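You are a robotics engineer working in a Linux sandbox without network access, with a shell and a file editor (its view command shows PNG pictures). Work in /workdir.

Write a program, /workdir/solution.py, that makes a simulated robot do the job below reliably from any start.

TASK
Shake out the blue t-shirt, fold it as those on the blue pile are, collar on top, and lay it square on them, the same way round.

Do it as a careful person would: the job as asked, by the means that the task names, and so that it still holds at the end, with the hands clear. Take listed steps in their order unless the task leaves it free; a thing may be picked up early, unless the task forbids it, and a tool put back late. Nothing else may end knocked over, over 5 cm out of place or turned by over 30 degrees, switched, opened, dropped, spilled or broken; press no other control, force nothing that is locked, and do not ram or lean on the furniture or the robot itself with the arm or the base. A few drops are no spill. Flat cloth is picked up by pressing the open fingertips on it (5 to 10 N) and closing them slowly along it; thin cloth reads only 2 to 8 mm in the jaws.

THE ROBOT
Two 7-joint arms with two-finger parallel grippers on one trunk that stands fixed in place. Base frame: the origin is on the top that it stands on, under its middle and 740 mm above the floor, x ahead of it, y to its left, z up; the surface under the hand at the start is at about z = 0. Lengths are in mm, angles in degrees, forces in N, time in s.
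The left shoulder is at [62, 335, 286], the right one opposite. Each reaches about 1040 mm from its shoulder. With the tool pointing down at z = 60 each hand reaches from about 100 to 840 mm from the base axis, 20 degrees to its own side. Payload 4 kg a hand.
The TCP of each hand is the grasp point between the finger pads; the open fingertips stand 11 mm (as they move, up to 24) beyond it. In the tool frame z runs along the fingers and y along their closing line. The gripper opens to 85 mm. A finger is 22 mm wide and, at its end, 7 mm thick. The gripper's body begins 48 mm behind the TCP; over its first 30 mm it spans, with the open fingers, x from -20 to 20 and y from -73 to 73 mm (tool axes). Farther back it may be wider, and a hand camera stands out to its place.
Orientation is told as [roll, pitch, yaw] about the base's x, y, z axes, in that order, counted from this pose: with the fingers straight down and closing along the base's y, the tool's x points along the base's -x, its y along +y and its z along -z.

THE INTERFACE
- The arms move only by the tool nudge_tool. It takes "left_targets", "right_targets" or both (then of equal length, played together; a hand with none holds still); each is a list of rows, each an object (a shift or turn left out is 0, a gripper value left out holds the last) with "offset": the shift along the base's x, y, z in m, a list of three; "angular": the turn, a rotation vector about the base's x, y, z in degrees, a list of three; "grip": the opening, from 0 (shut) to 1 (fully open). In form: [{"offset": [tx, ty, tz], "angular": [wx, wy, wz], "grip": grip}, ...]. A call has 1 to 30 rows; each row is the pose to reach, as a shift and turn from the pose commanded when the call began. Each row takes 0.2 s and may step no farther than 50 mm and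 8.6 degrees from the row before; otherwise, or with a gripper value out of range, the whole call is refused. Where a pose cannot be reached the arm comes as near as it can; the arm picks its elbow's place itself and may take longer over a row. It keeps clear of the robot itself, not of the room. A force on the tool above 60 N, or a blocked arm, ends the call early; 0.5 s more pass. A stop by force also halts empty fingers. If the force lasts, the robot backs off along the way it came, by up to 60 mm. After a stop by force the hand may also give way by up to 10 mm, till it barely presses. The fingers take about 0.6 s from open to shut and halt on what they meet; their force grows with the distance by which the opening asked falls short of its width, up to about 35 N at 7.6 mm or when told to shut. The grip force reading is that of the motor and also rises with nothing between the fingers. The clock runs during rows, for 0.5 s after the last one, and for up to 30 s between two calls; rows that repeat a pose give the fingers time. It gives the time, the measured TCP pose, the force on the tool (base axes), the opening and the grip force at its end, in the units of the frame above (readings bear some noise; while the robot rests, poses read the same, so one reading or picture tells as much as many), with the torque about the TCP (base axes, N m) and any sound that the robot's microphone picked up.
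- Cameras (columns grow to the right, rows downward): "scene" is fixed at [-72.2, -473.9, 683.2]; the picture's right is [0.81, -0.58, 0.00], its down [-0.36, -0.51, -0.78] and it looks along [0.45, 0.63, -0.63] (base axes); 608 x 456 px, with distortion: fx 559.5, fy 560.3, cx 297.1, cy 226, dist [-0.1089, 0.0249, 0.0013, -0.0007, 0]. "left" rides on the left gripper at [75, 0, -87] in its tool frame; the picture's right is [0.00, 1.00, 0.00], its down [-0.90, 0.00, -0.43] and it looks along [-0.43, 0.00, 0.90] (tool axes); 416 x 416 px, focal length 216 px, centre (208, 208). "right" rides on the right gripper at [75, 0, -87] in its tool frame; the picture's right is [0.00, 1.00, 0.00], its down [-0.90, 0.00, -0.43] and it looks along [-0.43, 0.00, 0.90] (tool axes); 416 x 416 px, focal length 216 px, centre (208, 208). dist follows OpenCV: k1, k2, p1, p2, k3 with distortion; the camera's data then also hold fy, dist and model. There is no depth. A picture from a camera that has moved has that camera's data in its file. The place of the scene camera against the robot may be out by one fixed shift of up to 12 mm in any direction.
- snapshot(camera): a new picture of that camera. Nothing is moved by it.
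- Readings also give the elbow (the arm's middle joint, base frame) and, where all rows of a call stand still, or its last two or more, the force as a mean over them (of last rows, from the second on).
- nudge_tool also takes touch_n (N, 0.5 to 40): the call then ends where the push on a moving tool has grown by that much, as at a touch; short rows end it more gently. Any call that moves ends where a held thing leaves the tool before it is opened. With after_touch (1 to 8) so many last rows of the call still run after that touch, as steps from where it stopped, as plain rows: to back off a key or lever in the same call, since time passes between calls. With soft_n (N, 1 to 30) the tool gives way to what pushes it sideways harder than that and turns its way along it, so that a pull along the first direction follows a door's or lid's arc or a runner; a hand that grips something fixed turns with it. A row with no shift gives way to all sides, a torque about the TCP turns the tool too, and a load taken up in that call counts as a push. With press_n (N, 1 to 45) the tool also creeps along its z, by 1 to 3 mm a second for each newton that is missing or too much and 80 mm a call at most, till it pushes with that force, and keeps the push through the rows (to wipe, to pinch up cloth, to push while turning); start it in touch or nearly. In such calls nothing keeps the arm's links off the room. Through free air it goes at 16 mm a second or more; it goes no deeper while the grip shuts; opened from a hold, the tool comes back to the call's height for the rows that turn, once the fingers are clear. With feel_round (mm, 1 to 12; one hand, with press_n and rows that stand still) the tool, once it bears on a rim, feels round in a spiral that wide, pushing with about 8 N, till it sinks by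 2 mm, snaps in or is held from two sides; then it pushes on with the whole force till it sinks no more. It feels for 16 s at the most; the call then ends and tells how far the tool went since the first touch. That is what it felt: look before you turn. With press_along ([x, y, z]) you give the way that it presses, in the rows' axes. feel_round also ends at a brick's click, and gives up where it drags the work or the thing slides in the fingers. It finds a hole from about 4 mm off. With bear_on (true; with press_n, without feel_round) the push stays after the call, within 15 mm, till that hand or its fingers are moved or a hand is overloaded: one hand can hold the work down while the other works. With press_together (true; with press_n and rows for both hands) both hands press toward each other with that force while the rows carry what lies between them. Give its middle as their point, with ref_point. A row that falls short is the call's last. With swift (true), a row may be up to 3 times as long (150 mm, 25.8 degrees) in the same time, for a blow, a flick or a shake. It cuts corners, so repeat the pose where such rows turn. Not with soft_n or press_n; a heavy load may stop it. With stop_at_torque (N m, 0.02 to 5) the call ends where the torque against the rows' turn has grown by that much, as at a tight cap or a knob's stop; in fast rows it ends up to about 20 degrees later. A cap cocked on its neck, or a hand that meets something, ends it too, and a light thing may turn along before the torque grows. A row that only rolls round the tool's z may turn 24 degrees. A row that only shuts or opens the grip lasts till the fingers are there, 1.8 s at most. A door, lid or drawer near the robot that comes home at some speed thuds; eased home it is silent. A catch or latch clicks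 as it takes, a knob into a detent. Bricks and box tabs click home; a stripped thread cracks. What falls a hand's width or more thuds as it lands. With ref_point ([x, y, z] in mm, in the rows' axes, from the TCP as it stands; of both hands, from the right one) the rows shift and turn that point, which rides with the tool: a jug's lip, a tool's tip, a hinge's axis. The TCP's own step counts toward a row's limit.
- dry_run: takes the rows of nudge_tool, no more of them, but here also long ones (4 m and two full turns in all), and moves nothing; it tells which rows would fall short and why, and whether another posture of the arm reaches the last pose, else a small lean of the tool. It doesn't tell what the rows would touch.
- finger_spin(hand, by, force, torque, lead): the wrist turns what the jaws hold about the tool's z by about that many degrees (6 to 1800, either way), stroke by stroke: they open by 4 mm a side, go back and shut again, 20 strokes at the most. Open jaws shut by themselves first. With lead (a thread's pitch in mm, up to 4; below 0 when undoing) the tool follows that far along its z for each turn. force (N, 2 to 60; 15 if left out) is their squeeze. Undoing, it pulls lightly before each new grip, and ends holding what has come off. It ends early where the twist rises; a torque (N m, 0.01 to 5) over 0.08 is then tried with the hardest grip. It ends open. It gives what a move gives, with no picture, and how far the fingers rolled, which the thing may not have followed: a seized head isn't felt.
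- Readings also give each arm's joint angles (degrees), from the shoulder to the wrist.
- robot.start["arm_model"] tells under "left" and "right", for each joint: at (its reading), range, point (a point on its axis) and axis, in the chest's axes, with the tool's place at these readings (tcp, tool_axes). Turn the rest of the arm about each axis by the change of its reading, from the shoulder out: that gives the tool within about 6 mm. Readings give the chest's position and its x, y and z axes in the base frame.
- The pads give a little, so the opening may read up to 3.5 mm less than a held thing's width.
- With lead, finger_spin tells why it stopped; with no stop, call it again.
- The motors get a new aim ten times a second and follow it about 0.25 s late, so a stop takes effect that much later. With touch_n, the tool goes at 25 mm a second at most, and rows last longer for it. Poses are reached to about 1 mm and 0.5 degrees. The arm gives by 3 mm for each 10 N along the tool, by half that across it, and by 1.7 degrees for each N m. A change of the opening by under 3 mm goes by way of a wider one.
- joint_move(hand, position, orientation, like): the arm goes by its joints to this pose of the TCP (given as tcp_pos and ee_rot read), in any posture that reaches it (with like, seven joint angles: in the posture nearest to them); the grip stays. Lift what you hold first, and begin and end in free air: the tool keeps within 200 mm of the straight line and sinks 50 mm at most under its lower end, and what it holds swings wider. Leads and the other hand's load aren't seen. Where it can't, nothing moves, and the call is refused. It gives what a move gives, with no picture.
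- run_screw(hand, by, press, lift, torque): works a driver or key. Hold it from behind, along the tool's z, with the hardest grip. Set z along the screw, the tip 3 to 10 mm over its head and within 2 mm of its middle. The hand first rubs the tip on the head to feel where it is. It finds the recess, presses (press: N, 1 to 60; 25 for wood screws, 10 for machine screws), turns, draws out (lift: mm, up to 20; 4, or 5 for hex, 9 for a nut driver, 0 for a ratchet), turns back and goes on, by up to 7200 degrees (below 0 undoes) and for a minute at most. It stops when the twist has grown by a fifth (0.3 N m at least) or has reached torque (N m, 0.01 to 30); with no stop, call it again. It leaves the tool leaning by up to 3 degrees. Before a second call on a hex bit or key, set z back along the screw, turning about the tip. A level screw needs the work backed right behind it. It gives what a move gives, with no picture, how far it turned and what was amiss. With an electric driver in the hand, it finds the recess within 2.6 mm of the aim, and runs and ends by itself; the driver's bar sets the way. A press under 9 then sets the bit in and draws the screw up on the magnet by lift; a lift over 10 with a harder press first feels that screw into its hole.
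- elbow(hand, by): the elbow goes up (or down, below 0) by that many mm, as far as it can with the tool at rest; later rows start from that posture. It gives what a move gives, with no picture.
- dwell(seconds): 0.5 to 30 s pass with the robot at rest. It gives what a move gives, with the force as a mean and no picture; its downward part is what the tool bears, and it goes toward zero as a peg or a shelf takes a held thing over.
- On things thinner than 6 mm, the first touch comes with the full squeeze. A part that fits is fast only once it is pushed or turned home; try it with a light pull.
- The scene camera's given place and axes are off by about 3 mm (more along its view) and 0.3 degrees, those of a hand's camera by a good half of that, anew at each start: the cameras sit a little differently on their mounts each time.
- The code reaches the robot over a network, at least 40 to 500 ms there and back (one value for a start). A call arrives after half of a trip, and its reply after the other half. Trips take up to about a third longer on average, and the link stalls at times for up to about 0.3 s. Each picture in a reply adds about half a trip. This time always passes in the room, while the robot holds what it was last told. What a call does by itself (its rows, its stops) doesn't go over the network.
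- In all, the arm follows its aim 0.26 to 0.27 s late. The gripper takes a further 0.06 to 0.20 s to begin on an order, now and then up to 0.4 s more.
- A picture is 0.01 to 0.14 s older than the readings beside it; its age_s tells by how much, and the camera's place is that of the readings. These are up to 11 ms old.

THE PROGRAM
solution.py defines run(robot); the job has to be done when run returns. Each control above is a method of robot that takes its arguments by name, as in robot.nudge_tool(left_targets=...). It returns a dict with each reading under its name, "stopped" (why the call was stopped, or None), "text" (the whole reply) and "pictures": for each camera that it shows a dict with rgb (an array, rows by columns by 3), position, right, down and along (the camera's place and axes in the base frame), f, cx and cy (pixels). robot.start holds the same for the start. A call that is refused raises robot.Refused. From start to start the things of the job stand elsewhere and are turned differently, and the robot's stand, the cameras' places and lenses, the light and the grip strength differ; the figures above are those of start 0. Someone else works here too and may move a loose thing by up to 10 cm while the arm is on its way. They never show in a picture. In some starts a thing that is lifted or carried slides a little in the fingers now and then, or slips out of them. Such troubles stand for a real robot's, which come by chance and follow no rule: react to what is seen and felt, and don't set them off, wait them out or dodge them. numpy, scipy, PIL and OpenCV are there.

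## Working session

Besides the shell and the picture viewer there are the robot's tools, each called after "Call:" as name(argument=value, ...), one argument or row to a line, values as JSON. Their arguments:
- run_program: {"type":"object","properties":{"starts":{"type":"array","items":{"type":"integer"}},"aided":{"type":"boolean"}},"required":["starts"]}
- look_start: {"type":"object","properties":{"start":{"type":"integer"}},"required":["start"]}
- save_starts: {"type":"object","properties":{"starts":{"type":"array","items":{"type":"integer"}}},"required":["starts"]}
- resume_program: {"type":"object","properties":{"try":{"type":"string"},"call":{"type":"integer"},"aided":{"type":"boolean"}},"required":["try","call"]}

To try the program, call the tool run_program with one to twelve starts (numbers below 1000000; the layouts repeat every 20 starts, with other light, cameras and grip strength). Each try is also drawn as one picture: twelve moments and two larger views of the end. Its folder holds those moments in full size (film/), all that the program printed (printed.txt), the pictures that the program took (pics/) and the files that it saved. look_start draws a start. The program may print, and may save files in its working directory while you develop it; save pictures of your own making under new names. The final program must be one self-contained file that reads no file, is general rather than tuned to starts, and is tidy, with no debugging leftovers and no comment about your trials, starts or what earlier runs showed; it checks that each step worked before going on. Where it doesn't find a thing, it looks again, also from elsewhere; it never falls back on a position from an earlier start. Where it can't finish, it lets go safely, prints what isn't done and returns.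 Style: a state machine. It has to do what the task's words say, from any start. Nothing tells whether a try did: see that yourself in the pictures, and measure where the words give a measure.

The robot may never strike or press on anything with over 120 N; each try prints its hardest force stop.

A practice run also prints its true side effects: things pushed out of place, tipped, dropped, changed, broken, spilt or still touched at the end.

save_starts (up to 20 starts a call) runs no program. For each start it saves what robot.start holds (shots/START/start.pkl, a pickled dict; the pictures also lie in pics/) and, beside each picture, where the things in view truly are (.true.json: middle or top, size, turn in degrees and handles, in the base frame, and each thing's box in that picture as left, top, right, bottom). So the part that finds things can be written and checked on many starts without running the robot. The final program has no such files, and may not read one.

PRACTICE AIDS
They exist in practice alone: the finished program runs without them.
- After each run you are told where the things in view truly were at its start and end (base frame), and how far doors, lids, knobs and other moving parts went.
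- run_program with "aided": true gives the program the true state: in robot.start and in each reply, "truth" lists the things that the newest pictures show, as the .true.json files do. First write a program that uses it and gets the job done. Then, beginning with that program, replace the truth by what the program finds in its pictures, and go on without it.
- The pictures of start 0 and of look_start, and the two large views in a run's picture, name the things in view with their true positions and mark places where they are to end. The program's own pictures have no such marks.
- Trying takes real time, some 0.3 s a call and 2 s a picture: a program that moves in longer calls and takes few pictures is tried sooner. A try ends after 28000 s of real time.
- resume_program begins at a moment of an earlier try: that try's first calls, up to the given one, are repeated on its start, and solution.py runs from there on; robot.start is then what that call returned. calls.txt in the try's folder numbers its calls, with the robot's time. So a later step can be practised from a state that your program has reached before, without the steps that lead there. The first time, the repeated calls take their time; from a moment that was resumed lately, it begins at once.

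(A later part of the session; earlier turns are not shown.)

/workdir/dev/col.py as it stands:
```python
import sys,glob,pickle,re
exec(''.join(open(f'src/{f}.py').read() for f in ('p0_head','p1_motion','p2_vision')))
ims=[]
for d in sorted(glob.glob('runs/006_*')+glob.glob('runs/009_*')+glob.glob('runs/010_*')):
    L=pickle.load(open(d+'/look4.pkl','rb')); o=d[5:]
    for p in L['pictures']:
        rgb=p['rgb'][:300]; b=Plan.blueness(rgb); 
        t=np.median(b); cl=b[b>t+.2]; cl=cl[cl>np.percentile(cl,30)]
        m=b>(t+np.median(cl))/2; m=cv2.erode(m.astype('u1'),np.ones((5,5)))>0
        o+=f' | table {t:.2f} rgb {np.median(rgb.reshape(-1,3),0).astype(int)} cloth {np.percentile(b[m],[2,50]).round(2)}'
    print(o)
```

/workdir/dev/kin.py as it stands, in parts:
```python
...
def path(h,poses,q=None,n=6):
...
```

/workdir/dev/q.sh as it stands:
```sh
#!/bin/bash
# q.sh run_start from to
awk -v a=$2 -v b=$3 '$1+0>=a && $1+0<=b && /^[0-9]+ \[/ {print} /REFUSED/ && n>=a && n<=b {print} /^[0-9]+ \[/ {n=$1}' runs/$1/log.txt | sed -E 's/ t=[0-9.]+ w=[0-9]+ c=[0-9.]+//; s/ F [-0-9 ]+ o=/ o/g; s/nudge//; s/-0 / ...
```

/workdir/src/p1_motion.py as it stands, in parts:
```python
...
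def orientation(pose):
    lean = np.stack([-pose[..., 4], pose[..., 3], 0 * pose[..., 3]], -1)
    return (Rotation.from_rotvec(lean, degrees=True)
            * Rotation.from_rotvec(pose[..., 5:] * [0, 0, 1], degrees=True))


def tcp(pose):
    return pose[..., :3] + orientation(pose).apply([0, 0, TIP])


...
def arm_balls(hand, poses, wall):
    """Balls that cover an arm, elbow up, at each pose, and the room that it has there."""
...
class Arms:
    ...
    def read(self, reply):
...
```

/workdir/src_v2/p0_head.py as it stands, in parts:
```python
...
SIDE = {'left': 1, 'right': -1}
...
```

View /tmp/a.jpg

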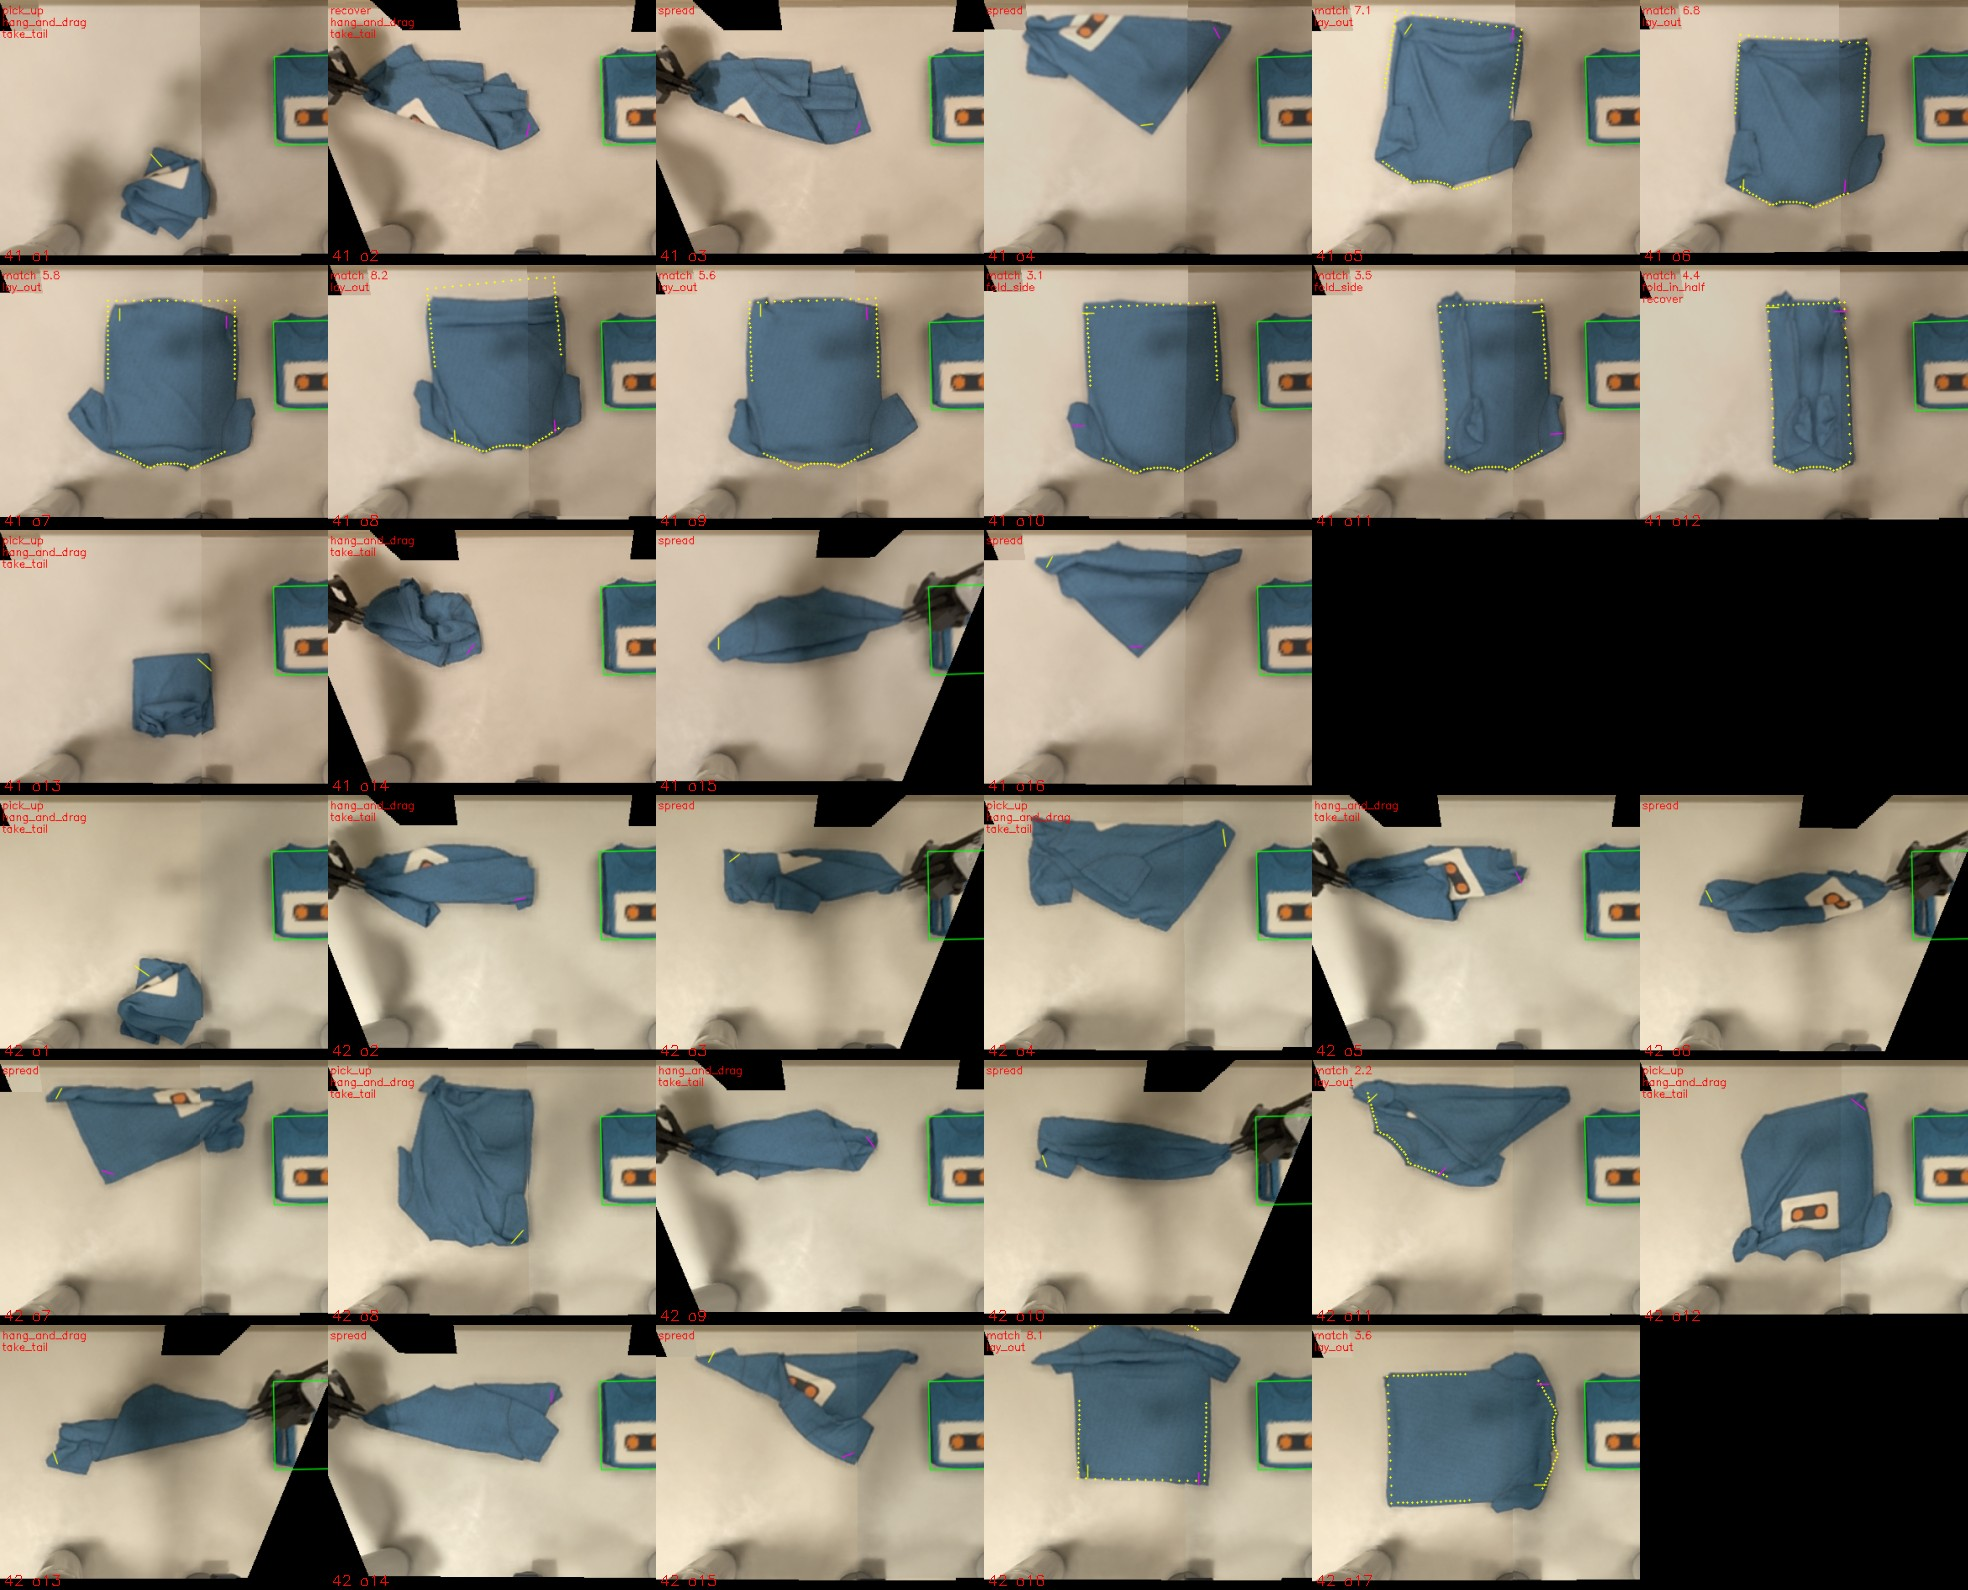

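View /tmp/b.jpg

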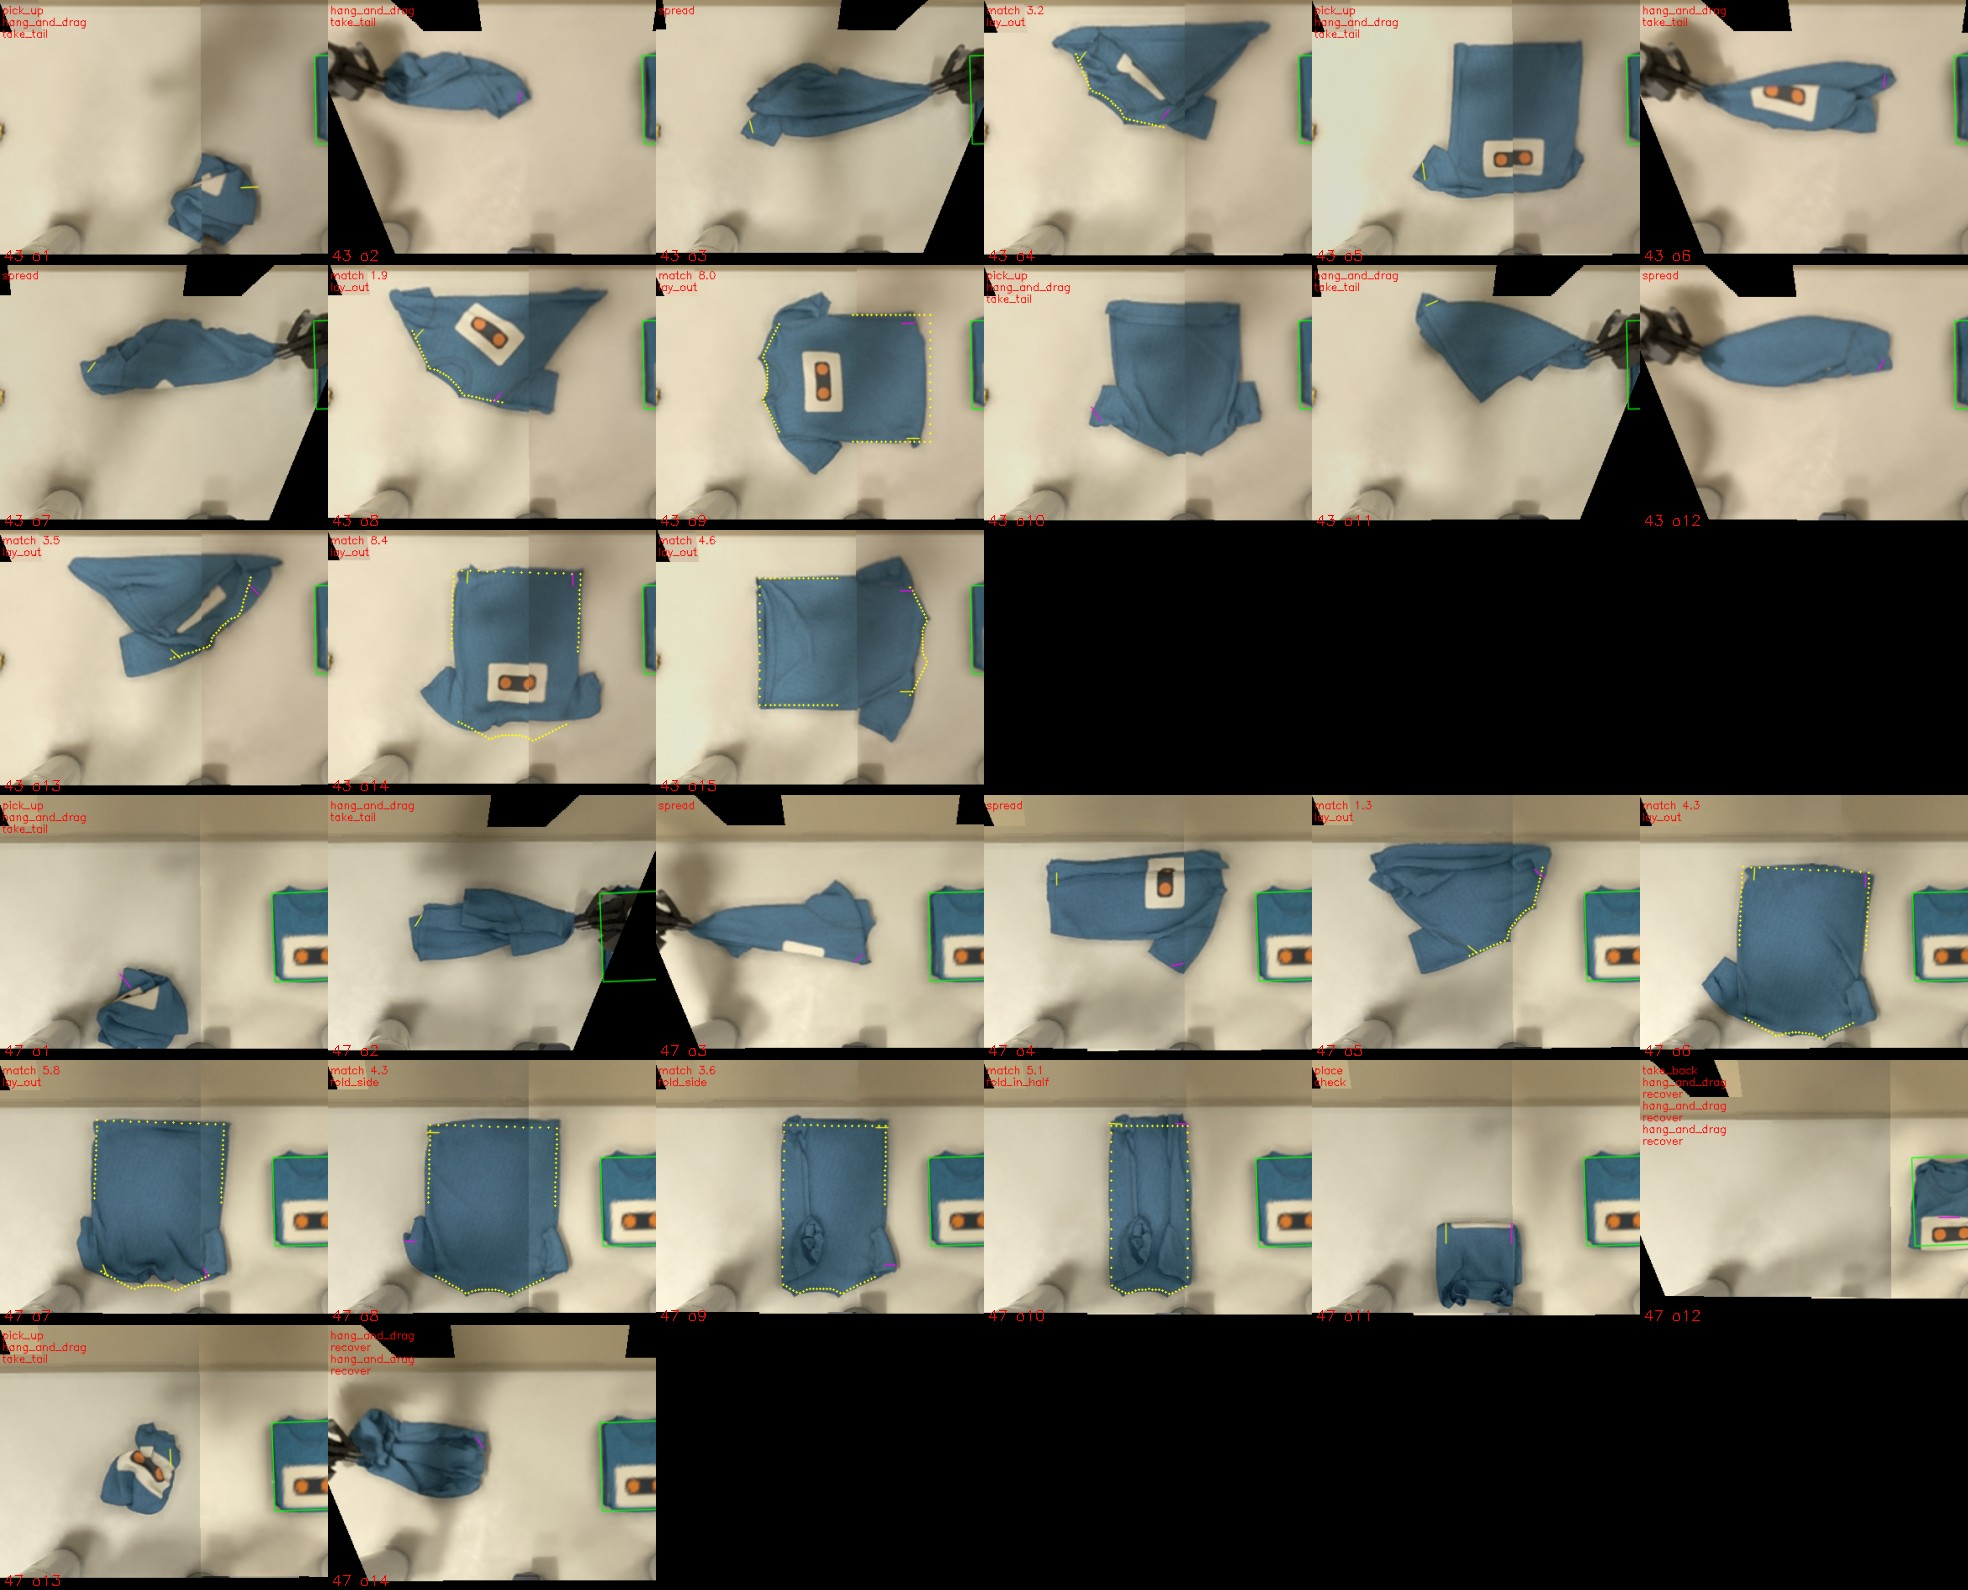

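View /tmp/c.jpg

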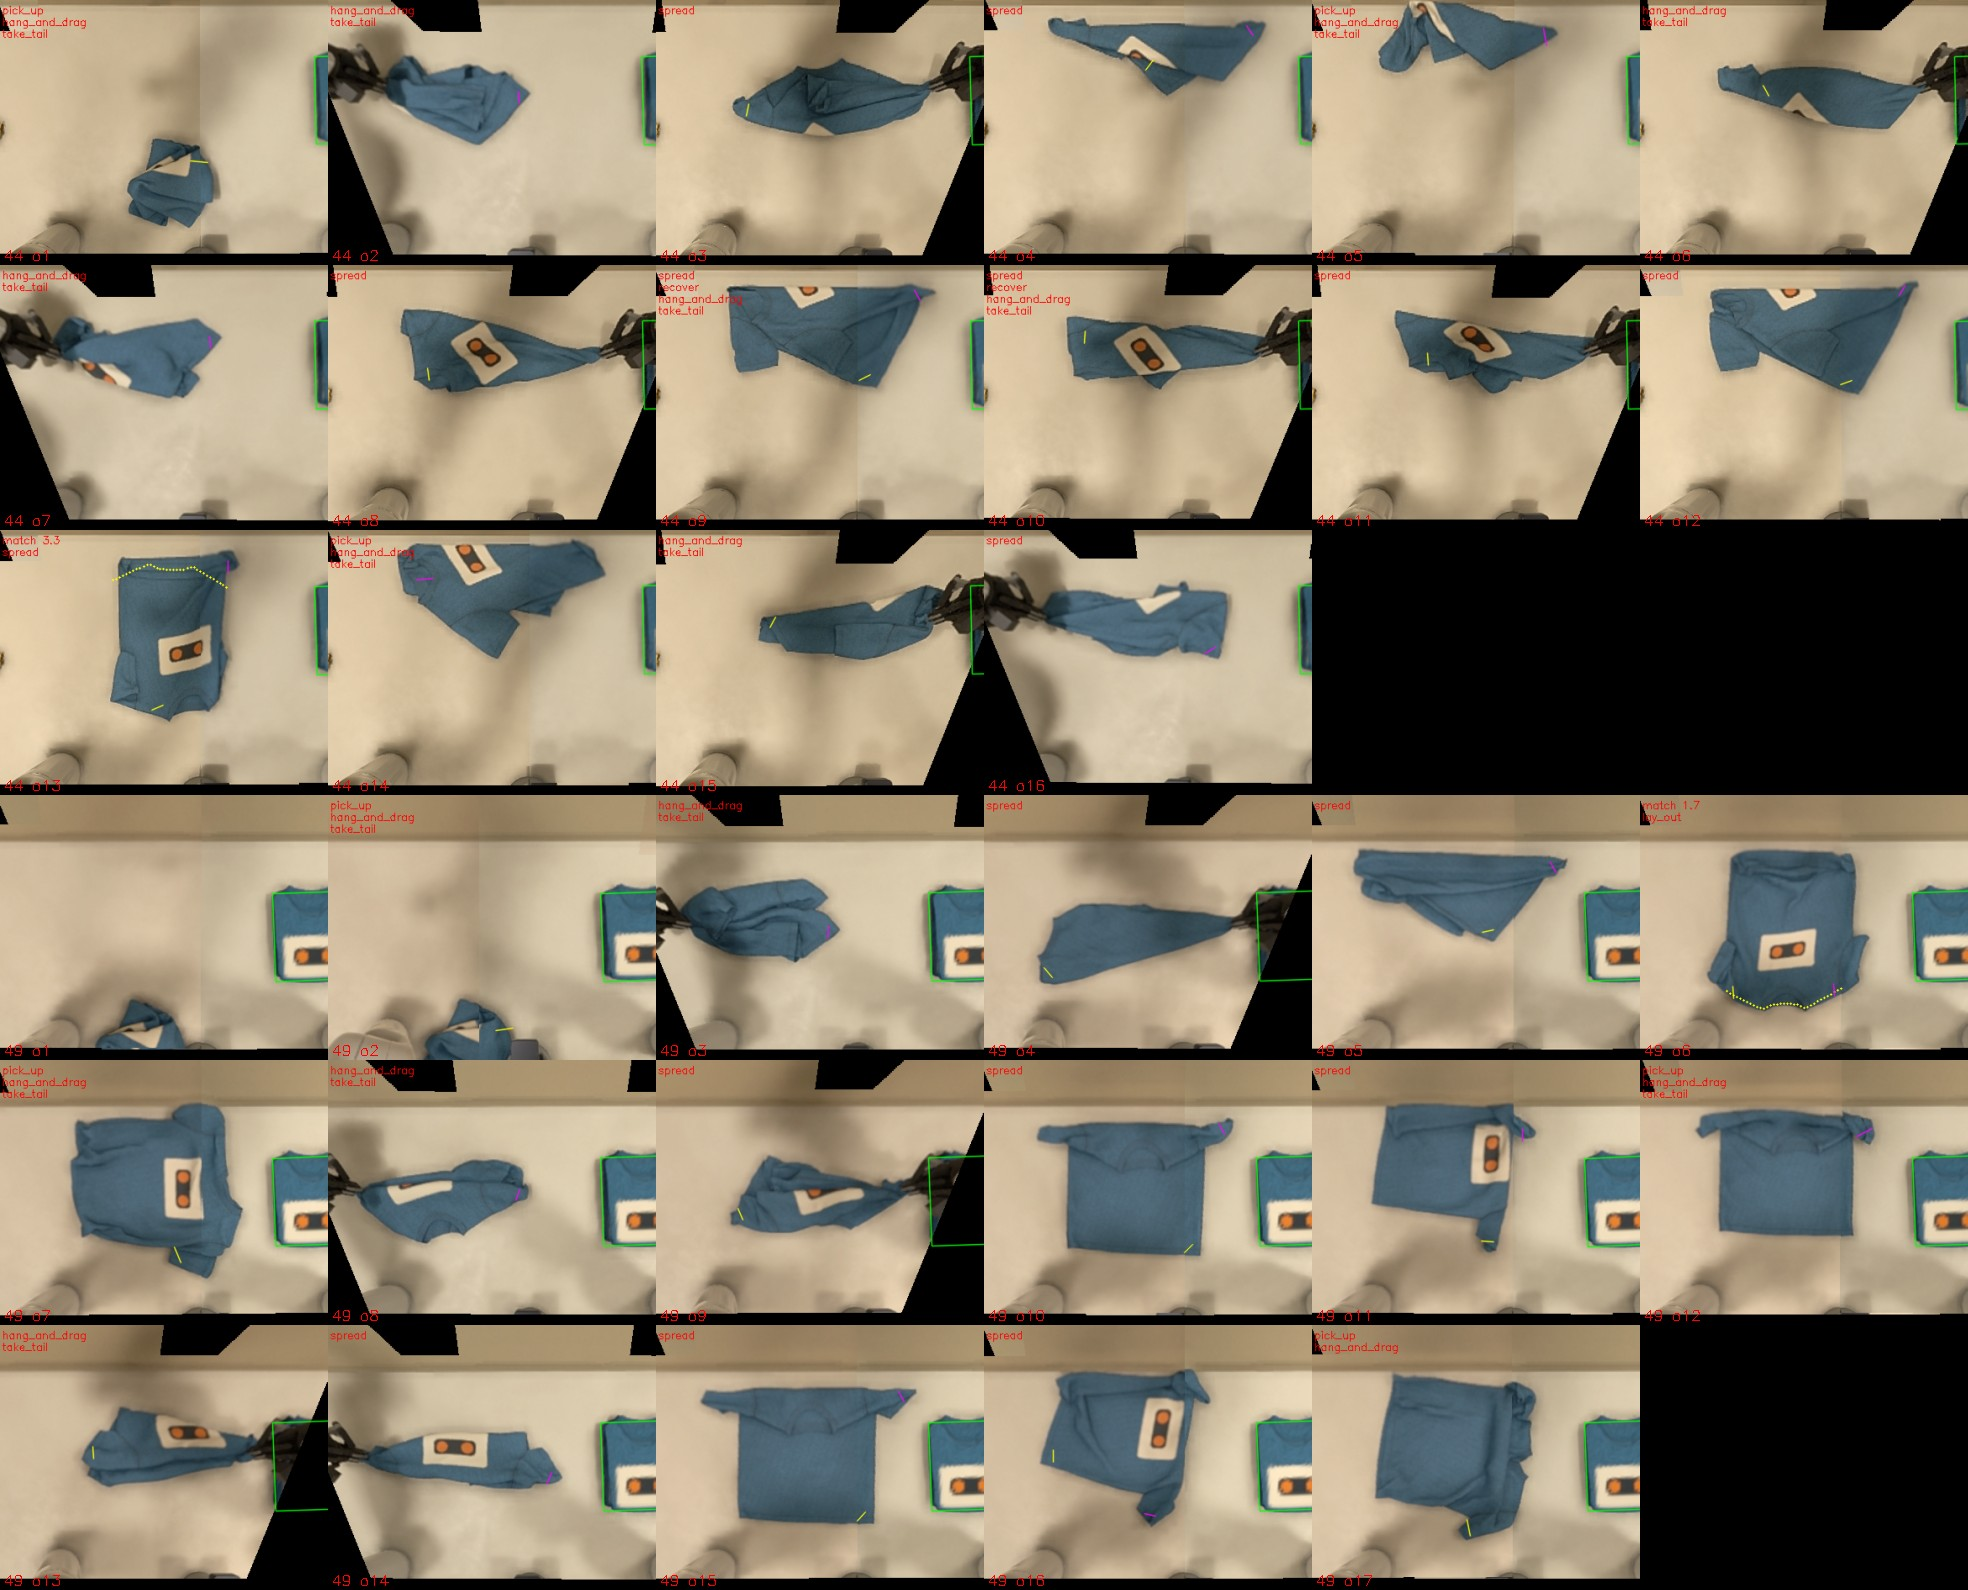

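```bash
cd /workdir && python dev/post.py 010 | cut -c1-170; dev/q.sh 010_start47 98 130; python dev/col.py | cut -c1-170
```

```text
[[-175.0, 175.0], [-126.0, 126.0], [-175.0, 175.0], [2.0, 145.0], [-175.0, 175.0], [-117.0, 117.0], [-175.0, 175.0]]
010_start41 left
    125 fold_in_half nudge11P [537 155  29] [-10  -7   3] q [ -9  50 -39 104  46  30 123] span 457 in 23 out -7 wx 497 hd 455
    127 fold_in_half nudge25 [162 128  71] [ 10 -50  -2] q [ 95  52 -32 137  62  69 -10] span 284 in 27 out 37 wx -74 hd 283
010_start41 right
    125 fold_in_half nudge11P [524  12  34] [ -11   14 -179] q [ 36  45   0  99  -2  18 -32] span 485 in 18 out 1 wx 451 hd 483
    127 fold_in_half nudge25 [191   0  66] [  -9   20 -179] q [ 110   31   34  138   25    3 -104] span 291 in 3 out -19 wx 87 hd 283
010_start42 right
    154 survey nudge3 [ 294 -175  477] [0 0 0] q [ -46   18 -108   77   18  108  123] span 575 in 95 out 0 wx 294 hd 282
    157 survey nudge3 [ 241 -250  424] [0 0 0] q [ -68   30 -135   97   22  105  114] span 490 in 95 out 0 wx 241 hd 199
010_start43 left
    57 hang_and_drag nudge18 [390 488 351] [ 0  0 50] q [-80  22 -77  89  21  86 133] span 523 in 82 out 0 wx 390 hd 365
    58 take_tail nudge8 [296 248 481] [0 0 0] q [ -92   12 -125   80   10  107  149] span 564 in 95 out 0 wx 296 hd 251
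010_start44 left
    66 hang_and_drag nudge18 [390 490 352] [ 0  0 50] q [-78  20 -72  88  19  86 135] span 525 in 82 out 0 wx 390 hd 366
    67 take_tail nudge8 [293 251 481] [0 0 0] q [ -95   12 -128   80   10  107  149] span 562 in 95 out 0 wx 293 hd 247
010_start44 right
    79 survey nudge14 [ 292 -174  477] [0 0 0] q [ -52   13 -106   77   14  106  130] span 574 in 95 out 0 wx 292 hd 281
    82 survey nudge3 [ 241 -249  422] [0 0 0] q [ -72   29 -136   97   20  103  118] span 488 in 95 out 0 wx 241 hd 199
010_start44 right
    134 spread nudge15 [ 376 -121  449] [   0    0 -155] q [ 57  10  30  70  -5 101  -3] span 607 in 95 out 0 wx 376 hd 380
    135 spread nudge6T [ 376 -168  453] [   0    0 -155] q [ 53   6  31  74  -3 101   2] span 595 in 95 out 0 wx 376 hd 356
010_start44 right
    138 spread nudge20 [ 550 -159   30] [  14   27 -151] q [ 36  42  12 121 -31 -11  29] span 376 in -10 out -13 wx 394 hd 376
    139 spread nudge11 [ 549 -160  159] [  14   27 -151] q [ 57  28  41 117 -28  14  27] span 400 in 12 out -13 wx 393 hd 375
010_start47 left
    90 fold_side nudge11 [472  39  36] [-30 -19   4] q [ 30  42   7 127  48 -30 105] span 346 in -18 out -18 wx 374 hd 346
    94 fold_side nudge10 [457  60 167] [-30 -19   5] q [ 12  21 -12 125 104 -14  49] span 349 in 3 out -18 wx 356 hd 322
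010_start47 right
    110 fold_in_half nudge3 [ 296 -173  480] [0 0 0] q [ -36   25 -111   76   25  112  113] span 579 in 95 out 0 wx 296 hd 285
    111 fold_in_half nudge3 [ 238 -249  422] [0 0 0] q [ -58   35 -136   98   25  108  104] span 487 in 95 out 0 wx 238 hd 196
010_start47 right
    114 place nudge11P [206  -6  31] [ -7  28 -92] q [  6  56 -56 142 -46 -24  96] span 254 in -16 out 24 wx 239 hd 254
    116 place nudge26 [ 430 -345  278] [  0  20 -88] q [109 -50  79 101  33  80  59] span 484 in 65 out 19 wx 434 hd 392
010_start49 right
    6 survey nudge4 [226 -57 477] [0 0 0] q [ 48   3 -11  73   1 105 121] span 595 in 95 out 0 wx 226 hd 321
    9 pick_up nudge14 [ 389 -489  352] [  0   0 -50] q [  9   8  41  91  -5  83 162] span 524 in 82 out 0 wx 389 hd 365
010_start49 right
    102 spread nudge5S [278 -82 451] [   0    0 -163] q [ 46   3  -3  77   0 100 -32] span 579 in 95 out 0 wx 278 hd 332
    103 spread nudge20 [450 -81  31] [   9   28 -161] q [ 70  44  34 128  11  -7 -44] span 346 in -7 out -21 wx 298 hd 345
98 fold_s 3 | L 239 250 424 r 0 0 0 o85.3 q -38 -22 -34 97 168 -101 4 | R 293 -174 478 r 0 0 0 o85.4 q -6 -3 -36 77 -2 105 149
REFUSED joint_move it found no way there; nothing moved
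99 fold_i 13 | L 482 170 33 r -10 -21 2 o32.5 q -136 -43 -140 128 74 -30 85 | R 484 4 33 r 10 -21 -2 o32.6 q 41 42 -1 111 58 8 82
100 fold_i 11P | L 482 154 30 r -11 -21 2 o5.3 q -134 -44 -141 127 73 -29 83 | R 485 19 30 r 11 -21 -2 o6.5 q 42 43 -1 110 57 9 81
102 fold_i 25 | L 85 145 43 r 12 -40 -5 o5.3 q -7 -85 -94 135 128 -61 -50 | R 108 21 45 r 10 20 2 o5.6 q 28 48 -50 126 35 22 81
106 fold_i 10 | L 59 138 173 r 12 -39 -5 o29.4 q -2 -72 -75 127 150 -73 -54 | R 122 13 182 r 10 20 2 o30.5 q 9 37 -75 118 20 46 88
107 fold_i 9 | L 295 176 479 r 0 0 0 o85.0 q -43 -5 -67 76 175 -106 -25 | R 296 -173 480 r 0 0 0 o85.4 q -36 25 -111 76 25 112 113
110 fold_i 3 | L 240 249 423 r 0 0 0 o85.0 q -37 -22 -34 97 168 -100 3 | R 296 -173 480 r 0 0 0 o85.4 q -36 25 -111 76 25 112 113
REFUSED joint_move it found no way there; nothing moved
111 fold_i 3 | L 240 249 423 r 0 0 0 o85.0 q -37 -22 -34 97 168 -100 3 | R 238 -249 422 r 0 0 0 o85.4 q -58 35 -136 98 25 108 104
112 fold_i joint0 | L 240 249 423 r 0 0 0 o85.0 q -37 -22 -34 97 168 -100 3 | R 240 -250 423 r 0 0 0 o85.4 q 16 -16 -5 98 -1 98 159
113 [place] 17 | L 229 164 41 r 7 0 90 o48.0 q -94 -57 -99 138 113 -66 -48 | R 230 -8 40 r -8 28 -91 o48.5 q 5 50 -51 138 -50 -14 102
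114 [place] 11P | L 207 164 33 r 7 0 90 o9.0 q -92 -57 -100 142 110 -64 -46 | R 206 -6 31 r -7 28 -92 o7.0 q 6 56 -56 142 -46 -24 96
116 [place] 26 | L 424 -172 277 r 1 20 92 o8.0 q -102 -55 -96 67 105 -96 -104 | R 430 -345 278 r 0 20 -88 o6.1 q 109 -50 79 101 33 80 59
118 [place] 17 | L 223 -183 89 r -20 11 90 o8.0 q -74 -45 -138 101 158 -29 -152 | R 240 -350 88 r -10 20 -90 o6.1 q 98 -62 93 140 49 58 49
121 [place] 10 | L 209 -176 226 r -20 11 90 o30.3 q -59 -39 -115 93 154 -52 -146 | R 246 -364 224 r -10 20 -90 o29.6 q 87 -52 70 126 26 79 59
122 [check] 14 | L 313 56 476 r -1 0 0 o85.1 q -90 -18 -110 64 162 -108 -26 | R 314 -294 478 r 0 0 0 o85.3 q 114 -32 52 82 27 116 126
125 [check] 5 | L 241 254 424 r -1 0 0 o85.1 q -34 -21 -31 98 168 -100 3 | R 314 -295 478 r 0 0 0 o85.3 q 114 -32 52 82 27 116 126
REFUSED joint_move it found no way there; nothing moved
126 [check] 3 | L 241 254 424 r 0 0 0 o85.1 q -35 -21 -32 97 168 -100 3 | R 241 -251 423 r -1 0 0 o85.3 q 103 -29 38 99 19 104 116
127 [check] joint0 | L 241 254 424 r 0 0 0 o85.1 q -35 -21 -32 97 168 -100 3 | R 240 -250 423 r 0 0 0 o85.3 q 17 -16 -4 98 -1 98 159
128 take_b 11 | L 388 486 356 r 0 0 50 o50.4 q -150 -23 -96 88 157 -90 4 | R 265 -256 95 r 0 7 0 o50.1 q 16 17 -1 138 -3 32 166
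129 take_b 11P | L 388 486 356 r 0 0 50 o50.4 q -150 -23 -96 88 157 -90 4 | R 265 -263 76 r 0 7 0 o2.8 q 14 20 -2 140 -3 26 168
130 take_b 8 | L 389 486 356 r 0 0 50 o50.4 q -150 -23 -96 88 157 -90 4 | R 262 -263 425 r 0 0 0 o2.8 q 11 -13 -5 96 -1 97 164
006_start20 | table -0.11 rgb [159 147 115] cloth [0.26 0.28] | table -0.13 rgb [136 117  96] cloth [0.26 0.28]
006_start21 | table -0.16 rgb [180 159 126] cloth [0.21 0.23] | table -0.17 rgb [159 127  99] cloth [0.21 0.24]
006_start22 | table -0.12 rgb [171 153 130] cloth [0.23 0.27]
006_start23 | table -0.12 rgb [181 164 127] cloth [0.24 0.27] | table -0.13 rgb [163 145 118] cloth [0.25 0.28]
006_start24 | table -0.13 rgb [153 137 106] cloth [0.24 0.26] | table -0.13 rgb [167 143 115] cloth [0.24 0.26]
006_start25 | table -0.13 rgb [161 145 116] cloth [0.24 0.27] | table -0.14 rgb [136 119  95] cloth [0.24 0.28]
006_start26 | table -0.15 rgb [161 140 111] cloth [0.22 0.24] | table -0.16 rgb [158 126 100] cloth [0.23 0.25]
006_start27 | table -0.14 rgb [183 162 131] cloth [0.22 0.25] | table -0.14 rgb [176 145 113] cloth [0.24 0.27]
006_start28 | table -0.14 rgb [163 146 113] cloth [0.22 0.25] | table -0.14 rgb [143 117  94] cloth [0.24 0.27]
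006_start29 | table -0.11 rgb [123 116  90] cloth [0.28 0.31] | table -0.16 rgb [132 109  86] cloth [0.23 0.27]
006_start32 | table -0.11 rgb [188 174 142] cloth [0.24 0.27] | table -0.13 rgb [180 146 114] cloth [0.24 0.27]
006_start33 | table -0.12 rgb [135 123 102] cloth [0.27 0.3 ] | table -0.15 rgb [121  94  70] cloth [0.25 0.28]
009_start20 | table -0.12 rgb [145 127 107] cloth [0.25 0.28]
009_start24 | table -0.13 rgb [151 136 104] cloth [0.23 0.26] | table -0.13 rgb [144 120  97] cloth [0.24 0.26]
009_start25 | table -0.13 rgb [150 135 107] cloth [0.24 0.27] | table -0.13 rgb [141 121  97] cloth [0.24 0.27]
009_start26 | table -0.16 rgb [158 140 111] cloth [0.22 0.24] | table -0.16 rgb [147 118  92] cloth [0.23 0.25]
009_start28 | table -0.14 rgb [152 137 106] cloth [0.22 0.25] | table -0.14 rgb [144 118  97] cloth [0.24 0.27]
009_start33 | table -0.14 rgb [123 102  85] cloth [0.24 0.28]
010_start41 | table -0.13 rgb [199 174 139] cloth [0.23 0.26] | table -0.18 rgb [146 118  97] cloth [0.22 0.24]
010_start42 | table -0.14 rgb [149 133 105] cloth [0.23 0.26] | table -0.13 rgb [135 111  91] cloth [0.25 0.28]
010_start43 | table -0.13 rgb [195 177 141] cloth [0.22 0.25] | table -0.14 rgb [172 153 118] cloth [0.21 0.24]
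010_start44 | table -0.19 rgb [175 149 111] cloth [0.19 0.22] | table -0.16 rgb [165 143 115] cloth [0.23 0.26]
010_start47 | table -0.11 rgb [138 125  99] cloth [0.28 0.3 ] | table -0.14 rgb [122 101  82] cloth [0.26 0.28]
010_start49 | table -0.17 rgb [147 120  86] cloth [0.21 0.23]
```

```bash
cd /workdir && python dev/big.py /tmp/a.jpg 2 010_start47:10 010_start47:11 010_start47:12 010_start41:13
```

```text
(no output)
```

View /tmp/a.jpg

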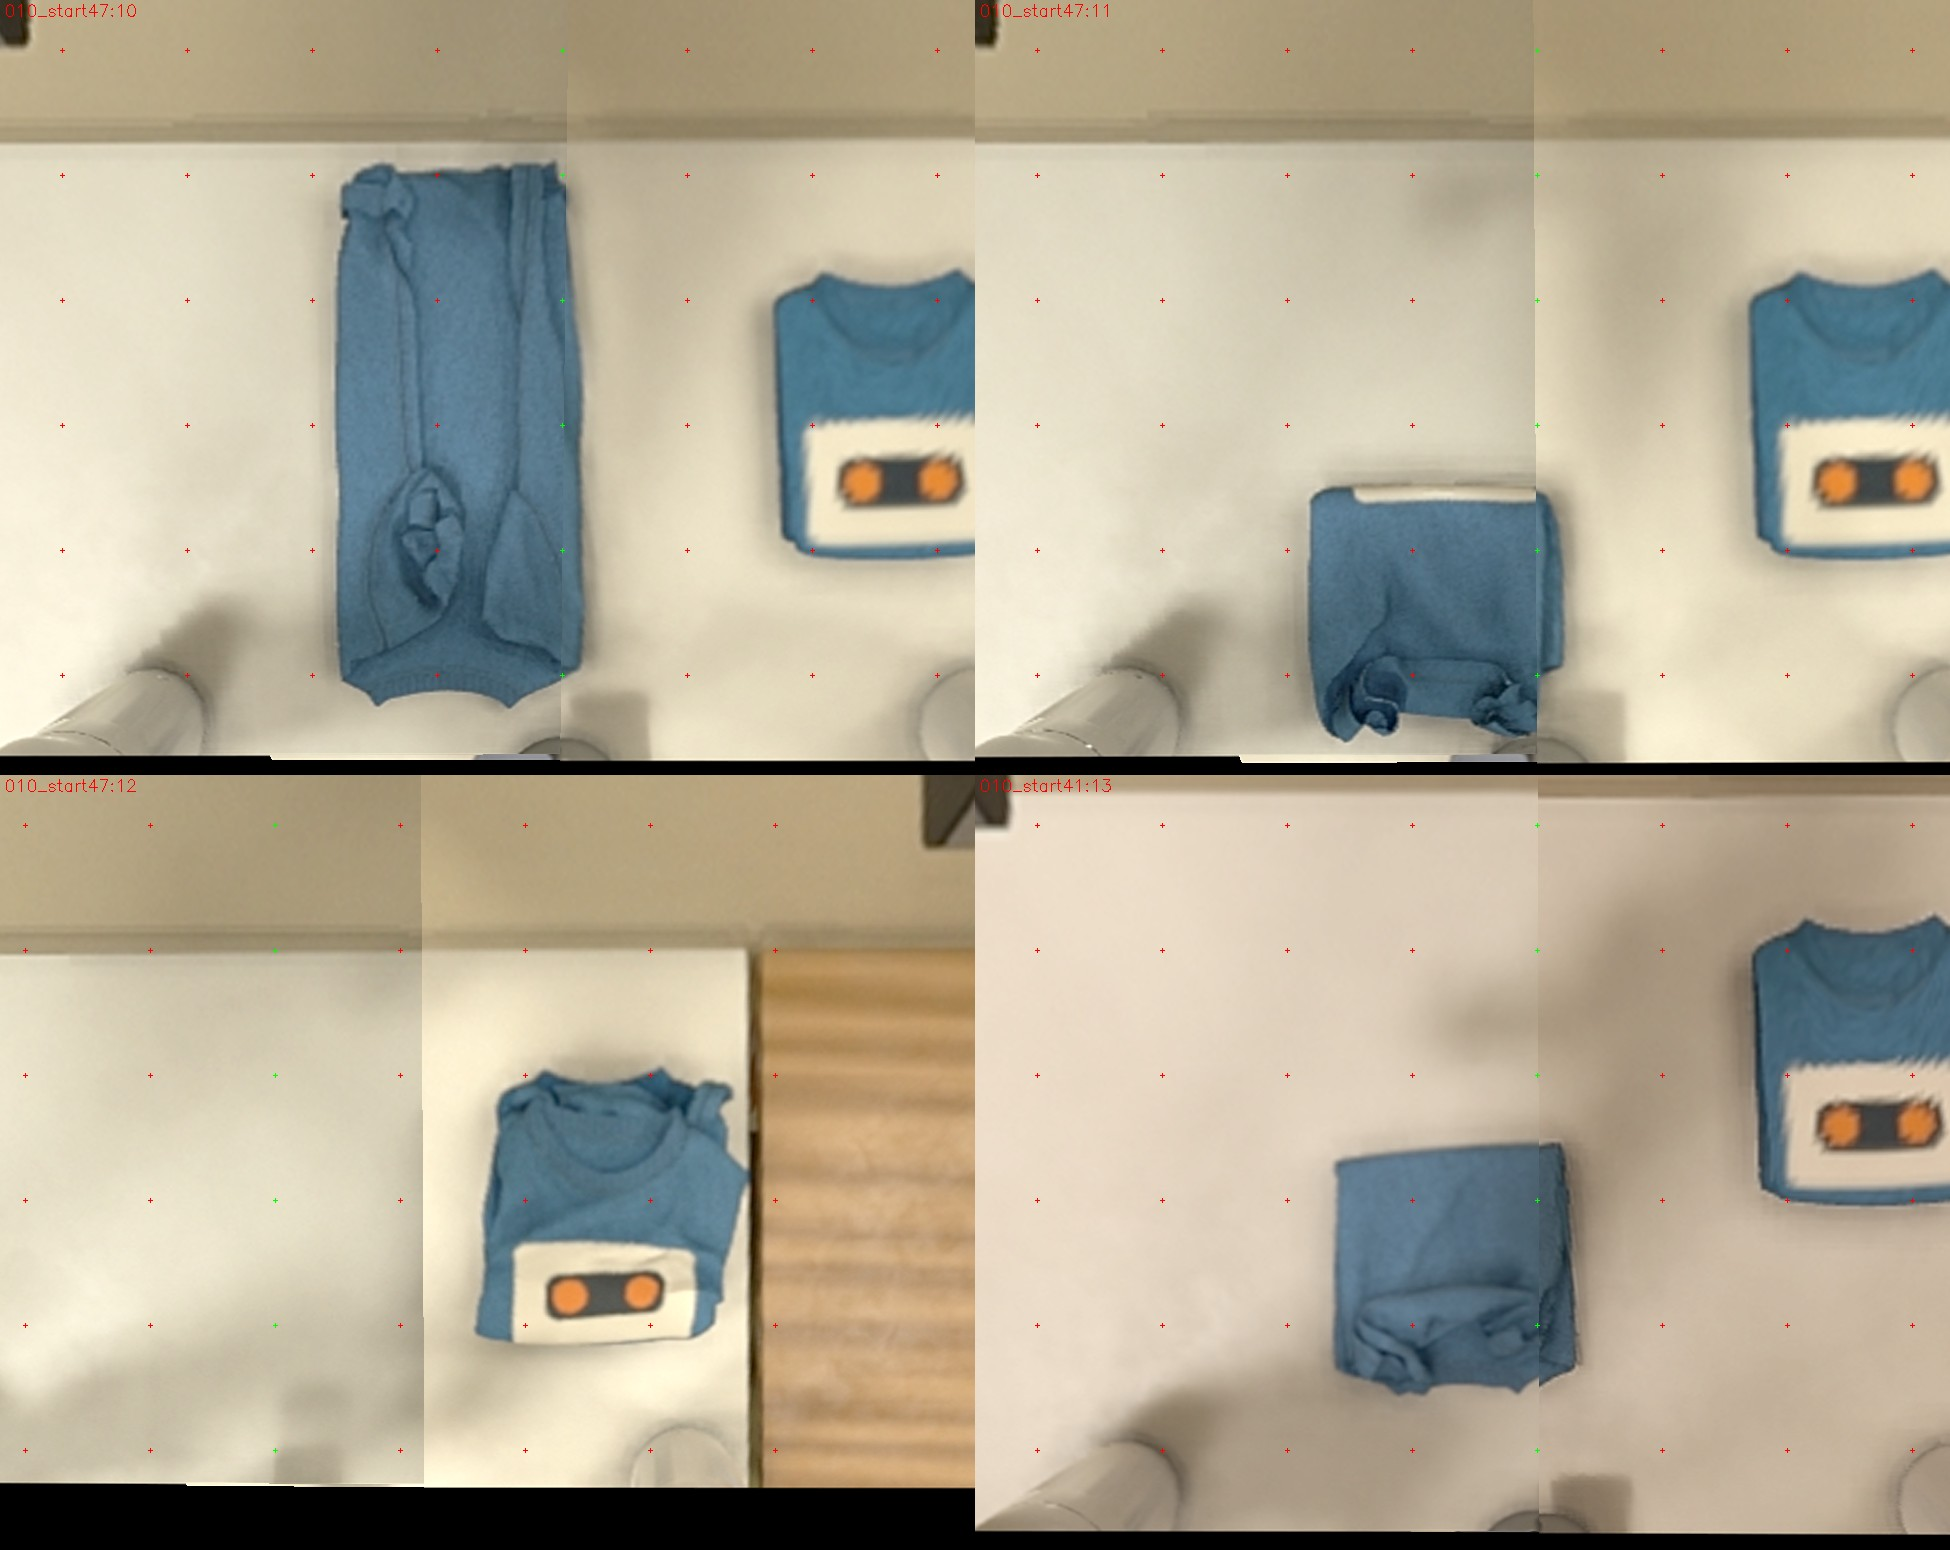

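```bash
cd /workdir && cp -r src src_v3 && cat > /tmp/u.py <<'E'
exec(''.join(open(f'src/{f}.py').read() for f in ('p0_head','p1_motion')))
import sys; sys.path.insert(0,'dev'); import kin
for hand,q0s in (('left',[[-38,-22,-34,97,168,-101,4],[-90,-18,-110,64,162,-108,-26]]),):
  for P in ([380,230,170,-30,9],[380,250,200,-36,9],[400,200,220,-42,16],[380,150,220,-40,22],[360,130,200,-33,22]):
    pose=np.array([P[0],SIDE[hand]*P[1],P[2],P[3],SIDE[hand]*P[4],0.]); r=orientation(pose)
    good=kin.path(hand,[(tcp(pose),r)])[-1][0]
    print(P,'easy',good.round(), 'room',arm_balls(hand,pose[None],525)[1].round())
    for q0 in q0s:
        q,e,_=kin.path(hand,[(tcp(pose),r)],q0,n=14)[-1]
        pts=np.array([kin.fk(hand,q+(good-q)*t)[0] for t in np.linspace(0,1,21)])-tcp(pose)
        print('    from',q.round(),round(e,3),'stray',np.linalg.norm(pts,axis=1).max().round(),'sink',pts[:,2].min().round(),'x',pts[:,0].max().round())
E
python /tmp/u.py
```

```text
[380, 230, 170, -30, 9] easy [ 13.  -3. -10. 137.   8.  20. 150.] room [-18.]
    from [-73. -16. -73. 142. 118. -25.  51.] 0.04 stray 126.0 sink 6.0 x 84.0
    from [-73. -16. -73. 140. 123. -26.  46.] 0.062 stray 134.0 sink 9.0 x 89.0
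[380, 250, 200, -36, 9] easy [ 17. -12.  -5. 139.  11.  21. 150.] room [-31.]
    from [-90. -39. -59. 145. 103. -58.  77.] 0.072 stray 198.0 sink -5.0 x 94.0
    from [ 27. -12.  10. 145.  21.  12. 143.] 0.058 stray 35.0 sink 10.0 x 7.0
[400, 200, 220, -42, 16] easy [  4.  -9. -20. 140.   9.   9. 145.] room [-39.]
    from [  1.  46. -58. 144. 123.  71.  23.] 0.525 stray 150.0 sink -122.0 x 80.0
    from [-111.  -60.  -65.  144.  108.  -92.   70.] 0.987 stray 223.0 sink -95.0 x 83.0
[380, 150, 220, -40, 22] easy [ 11.  -9. -19. 140.   2.   8. 146.] room [-40.]
    from [151.  21. 146. 142. 121. -30.  39.] 0.143 stray 79.0 sink -18.0 x 77.0
    from [ 33.  14. -40. 144.  97.  52.  20.] 0.343 stray 88.0 sink -65.0 x 14.0
[360, 130, 200, -33, 22] easy [ 22.  -6. -12. 138.  -4.  13. 150.] room [-26.]
    from [-51. -15. -67. 143. 100. -22.  52.] 0.05 stray 100.0 sink 1.0 x 70.0
    from [-56. -23. -64. 145.  97. -33.  57.] 0.026 stray 130.0 sink 4.0 x 81.0
```

```bash
cd /workdir && sed -i 's/for P in (.*):/for P in ([330,-20,130,-15,20],[340,-60,150,-16,23],[340,-80,170,-18,27],[340,-100,170,-18,27]):/' /tmp/u.py && python /tmp/u.py
```

```text
[330, -20, 130, -15, 20] easy [ 41.  17. -13. 128.  20.  11. 108.] room [67.]
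    from [-76. -41. -97. 127. 101. -50.  25.] 0.0 stray 279.0 sink 0.0 x 74.0
    from [ -78.  -37. -103.  127.  103.  -44.   24.] 0.0 stray 260.0 sink 0.0 x 69.0
[340, -60, 150, -16, 23] easy [ 43.  18. -14. 123.  20.  12. 107.] room [69.]
    from [-75. -42. -97. 122. 100. -52.  21.] 0.0 stray 303.0 sink 0.0 x 73.0
    from [ -77.  -38. -103.  122.  103.  -45.   19.] 0.0 stray 282.0 sink 0.0 x 68.0
[340, -80, 170, -18, 27] easy [ 46.  16. -11. 124.  20.   8. 105.] room [71.]
    from [-73. -41. -96. 122.  96. -50.  22.] 0.0 stray 286.0 sink 0.0 x 61.0
    from [ -75.  -35. -103.  122.   99.  -42.   21.] 0.0 stray 259.0 sink 0.0 x 56.0
[340, -100, 170, -18, 27] easy [ 49.  18. -10. 121.  23.  10. 101.] room [72.]
    from [-72. -43. -96. 120.  96. -51.  19.] 0.0 stray 312.0 sink 0.0 x 61.0
    from [ -74.  -37. -103.  120.   99.  -43.   17.] 0.0 stray 285.0 sink 0.0 x 56.0
```

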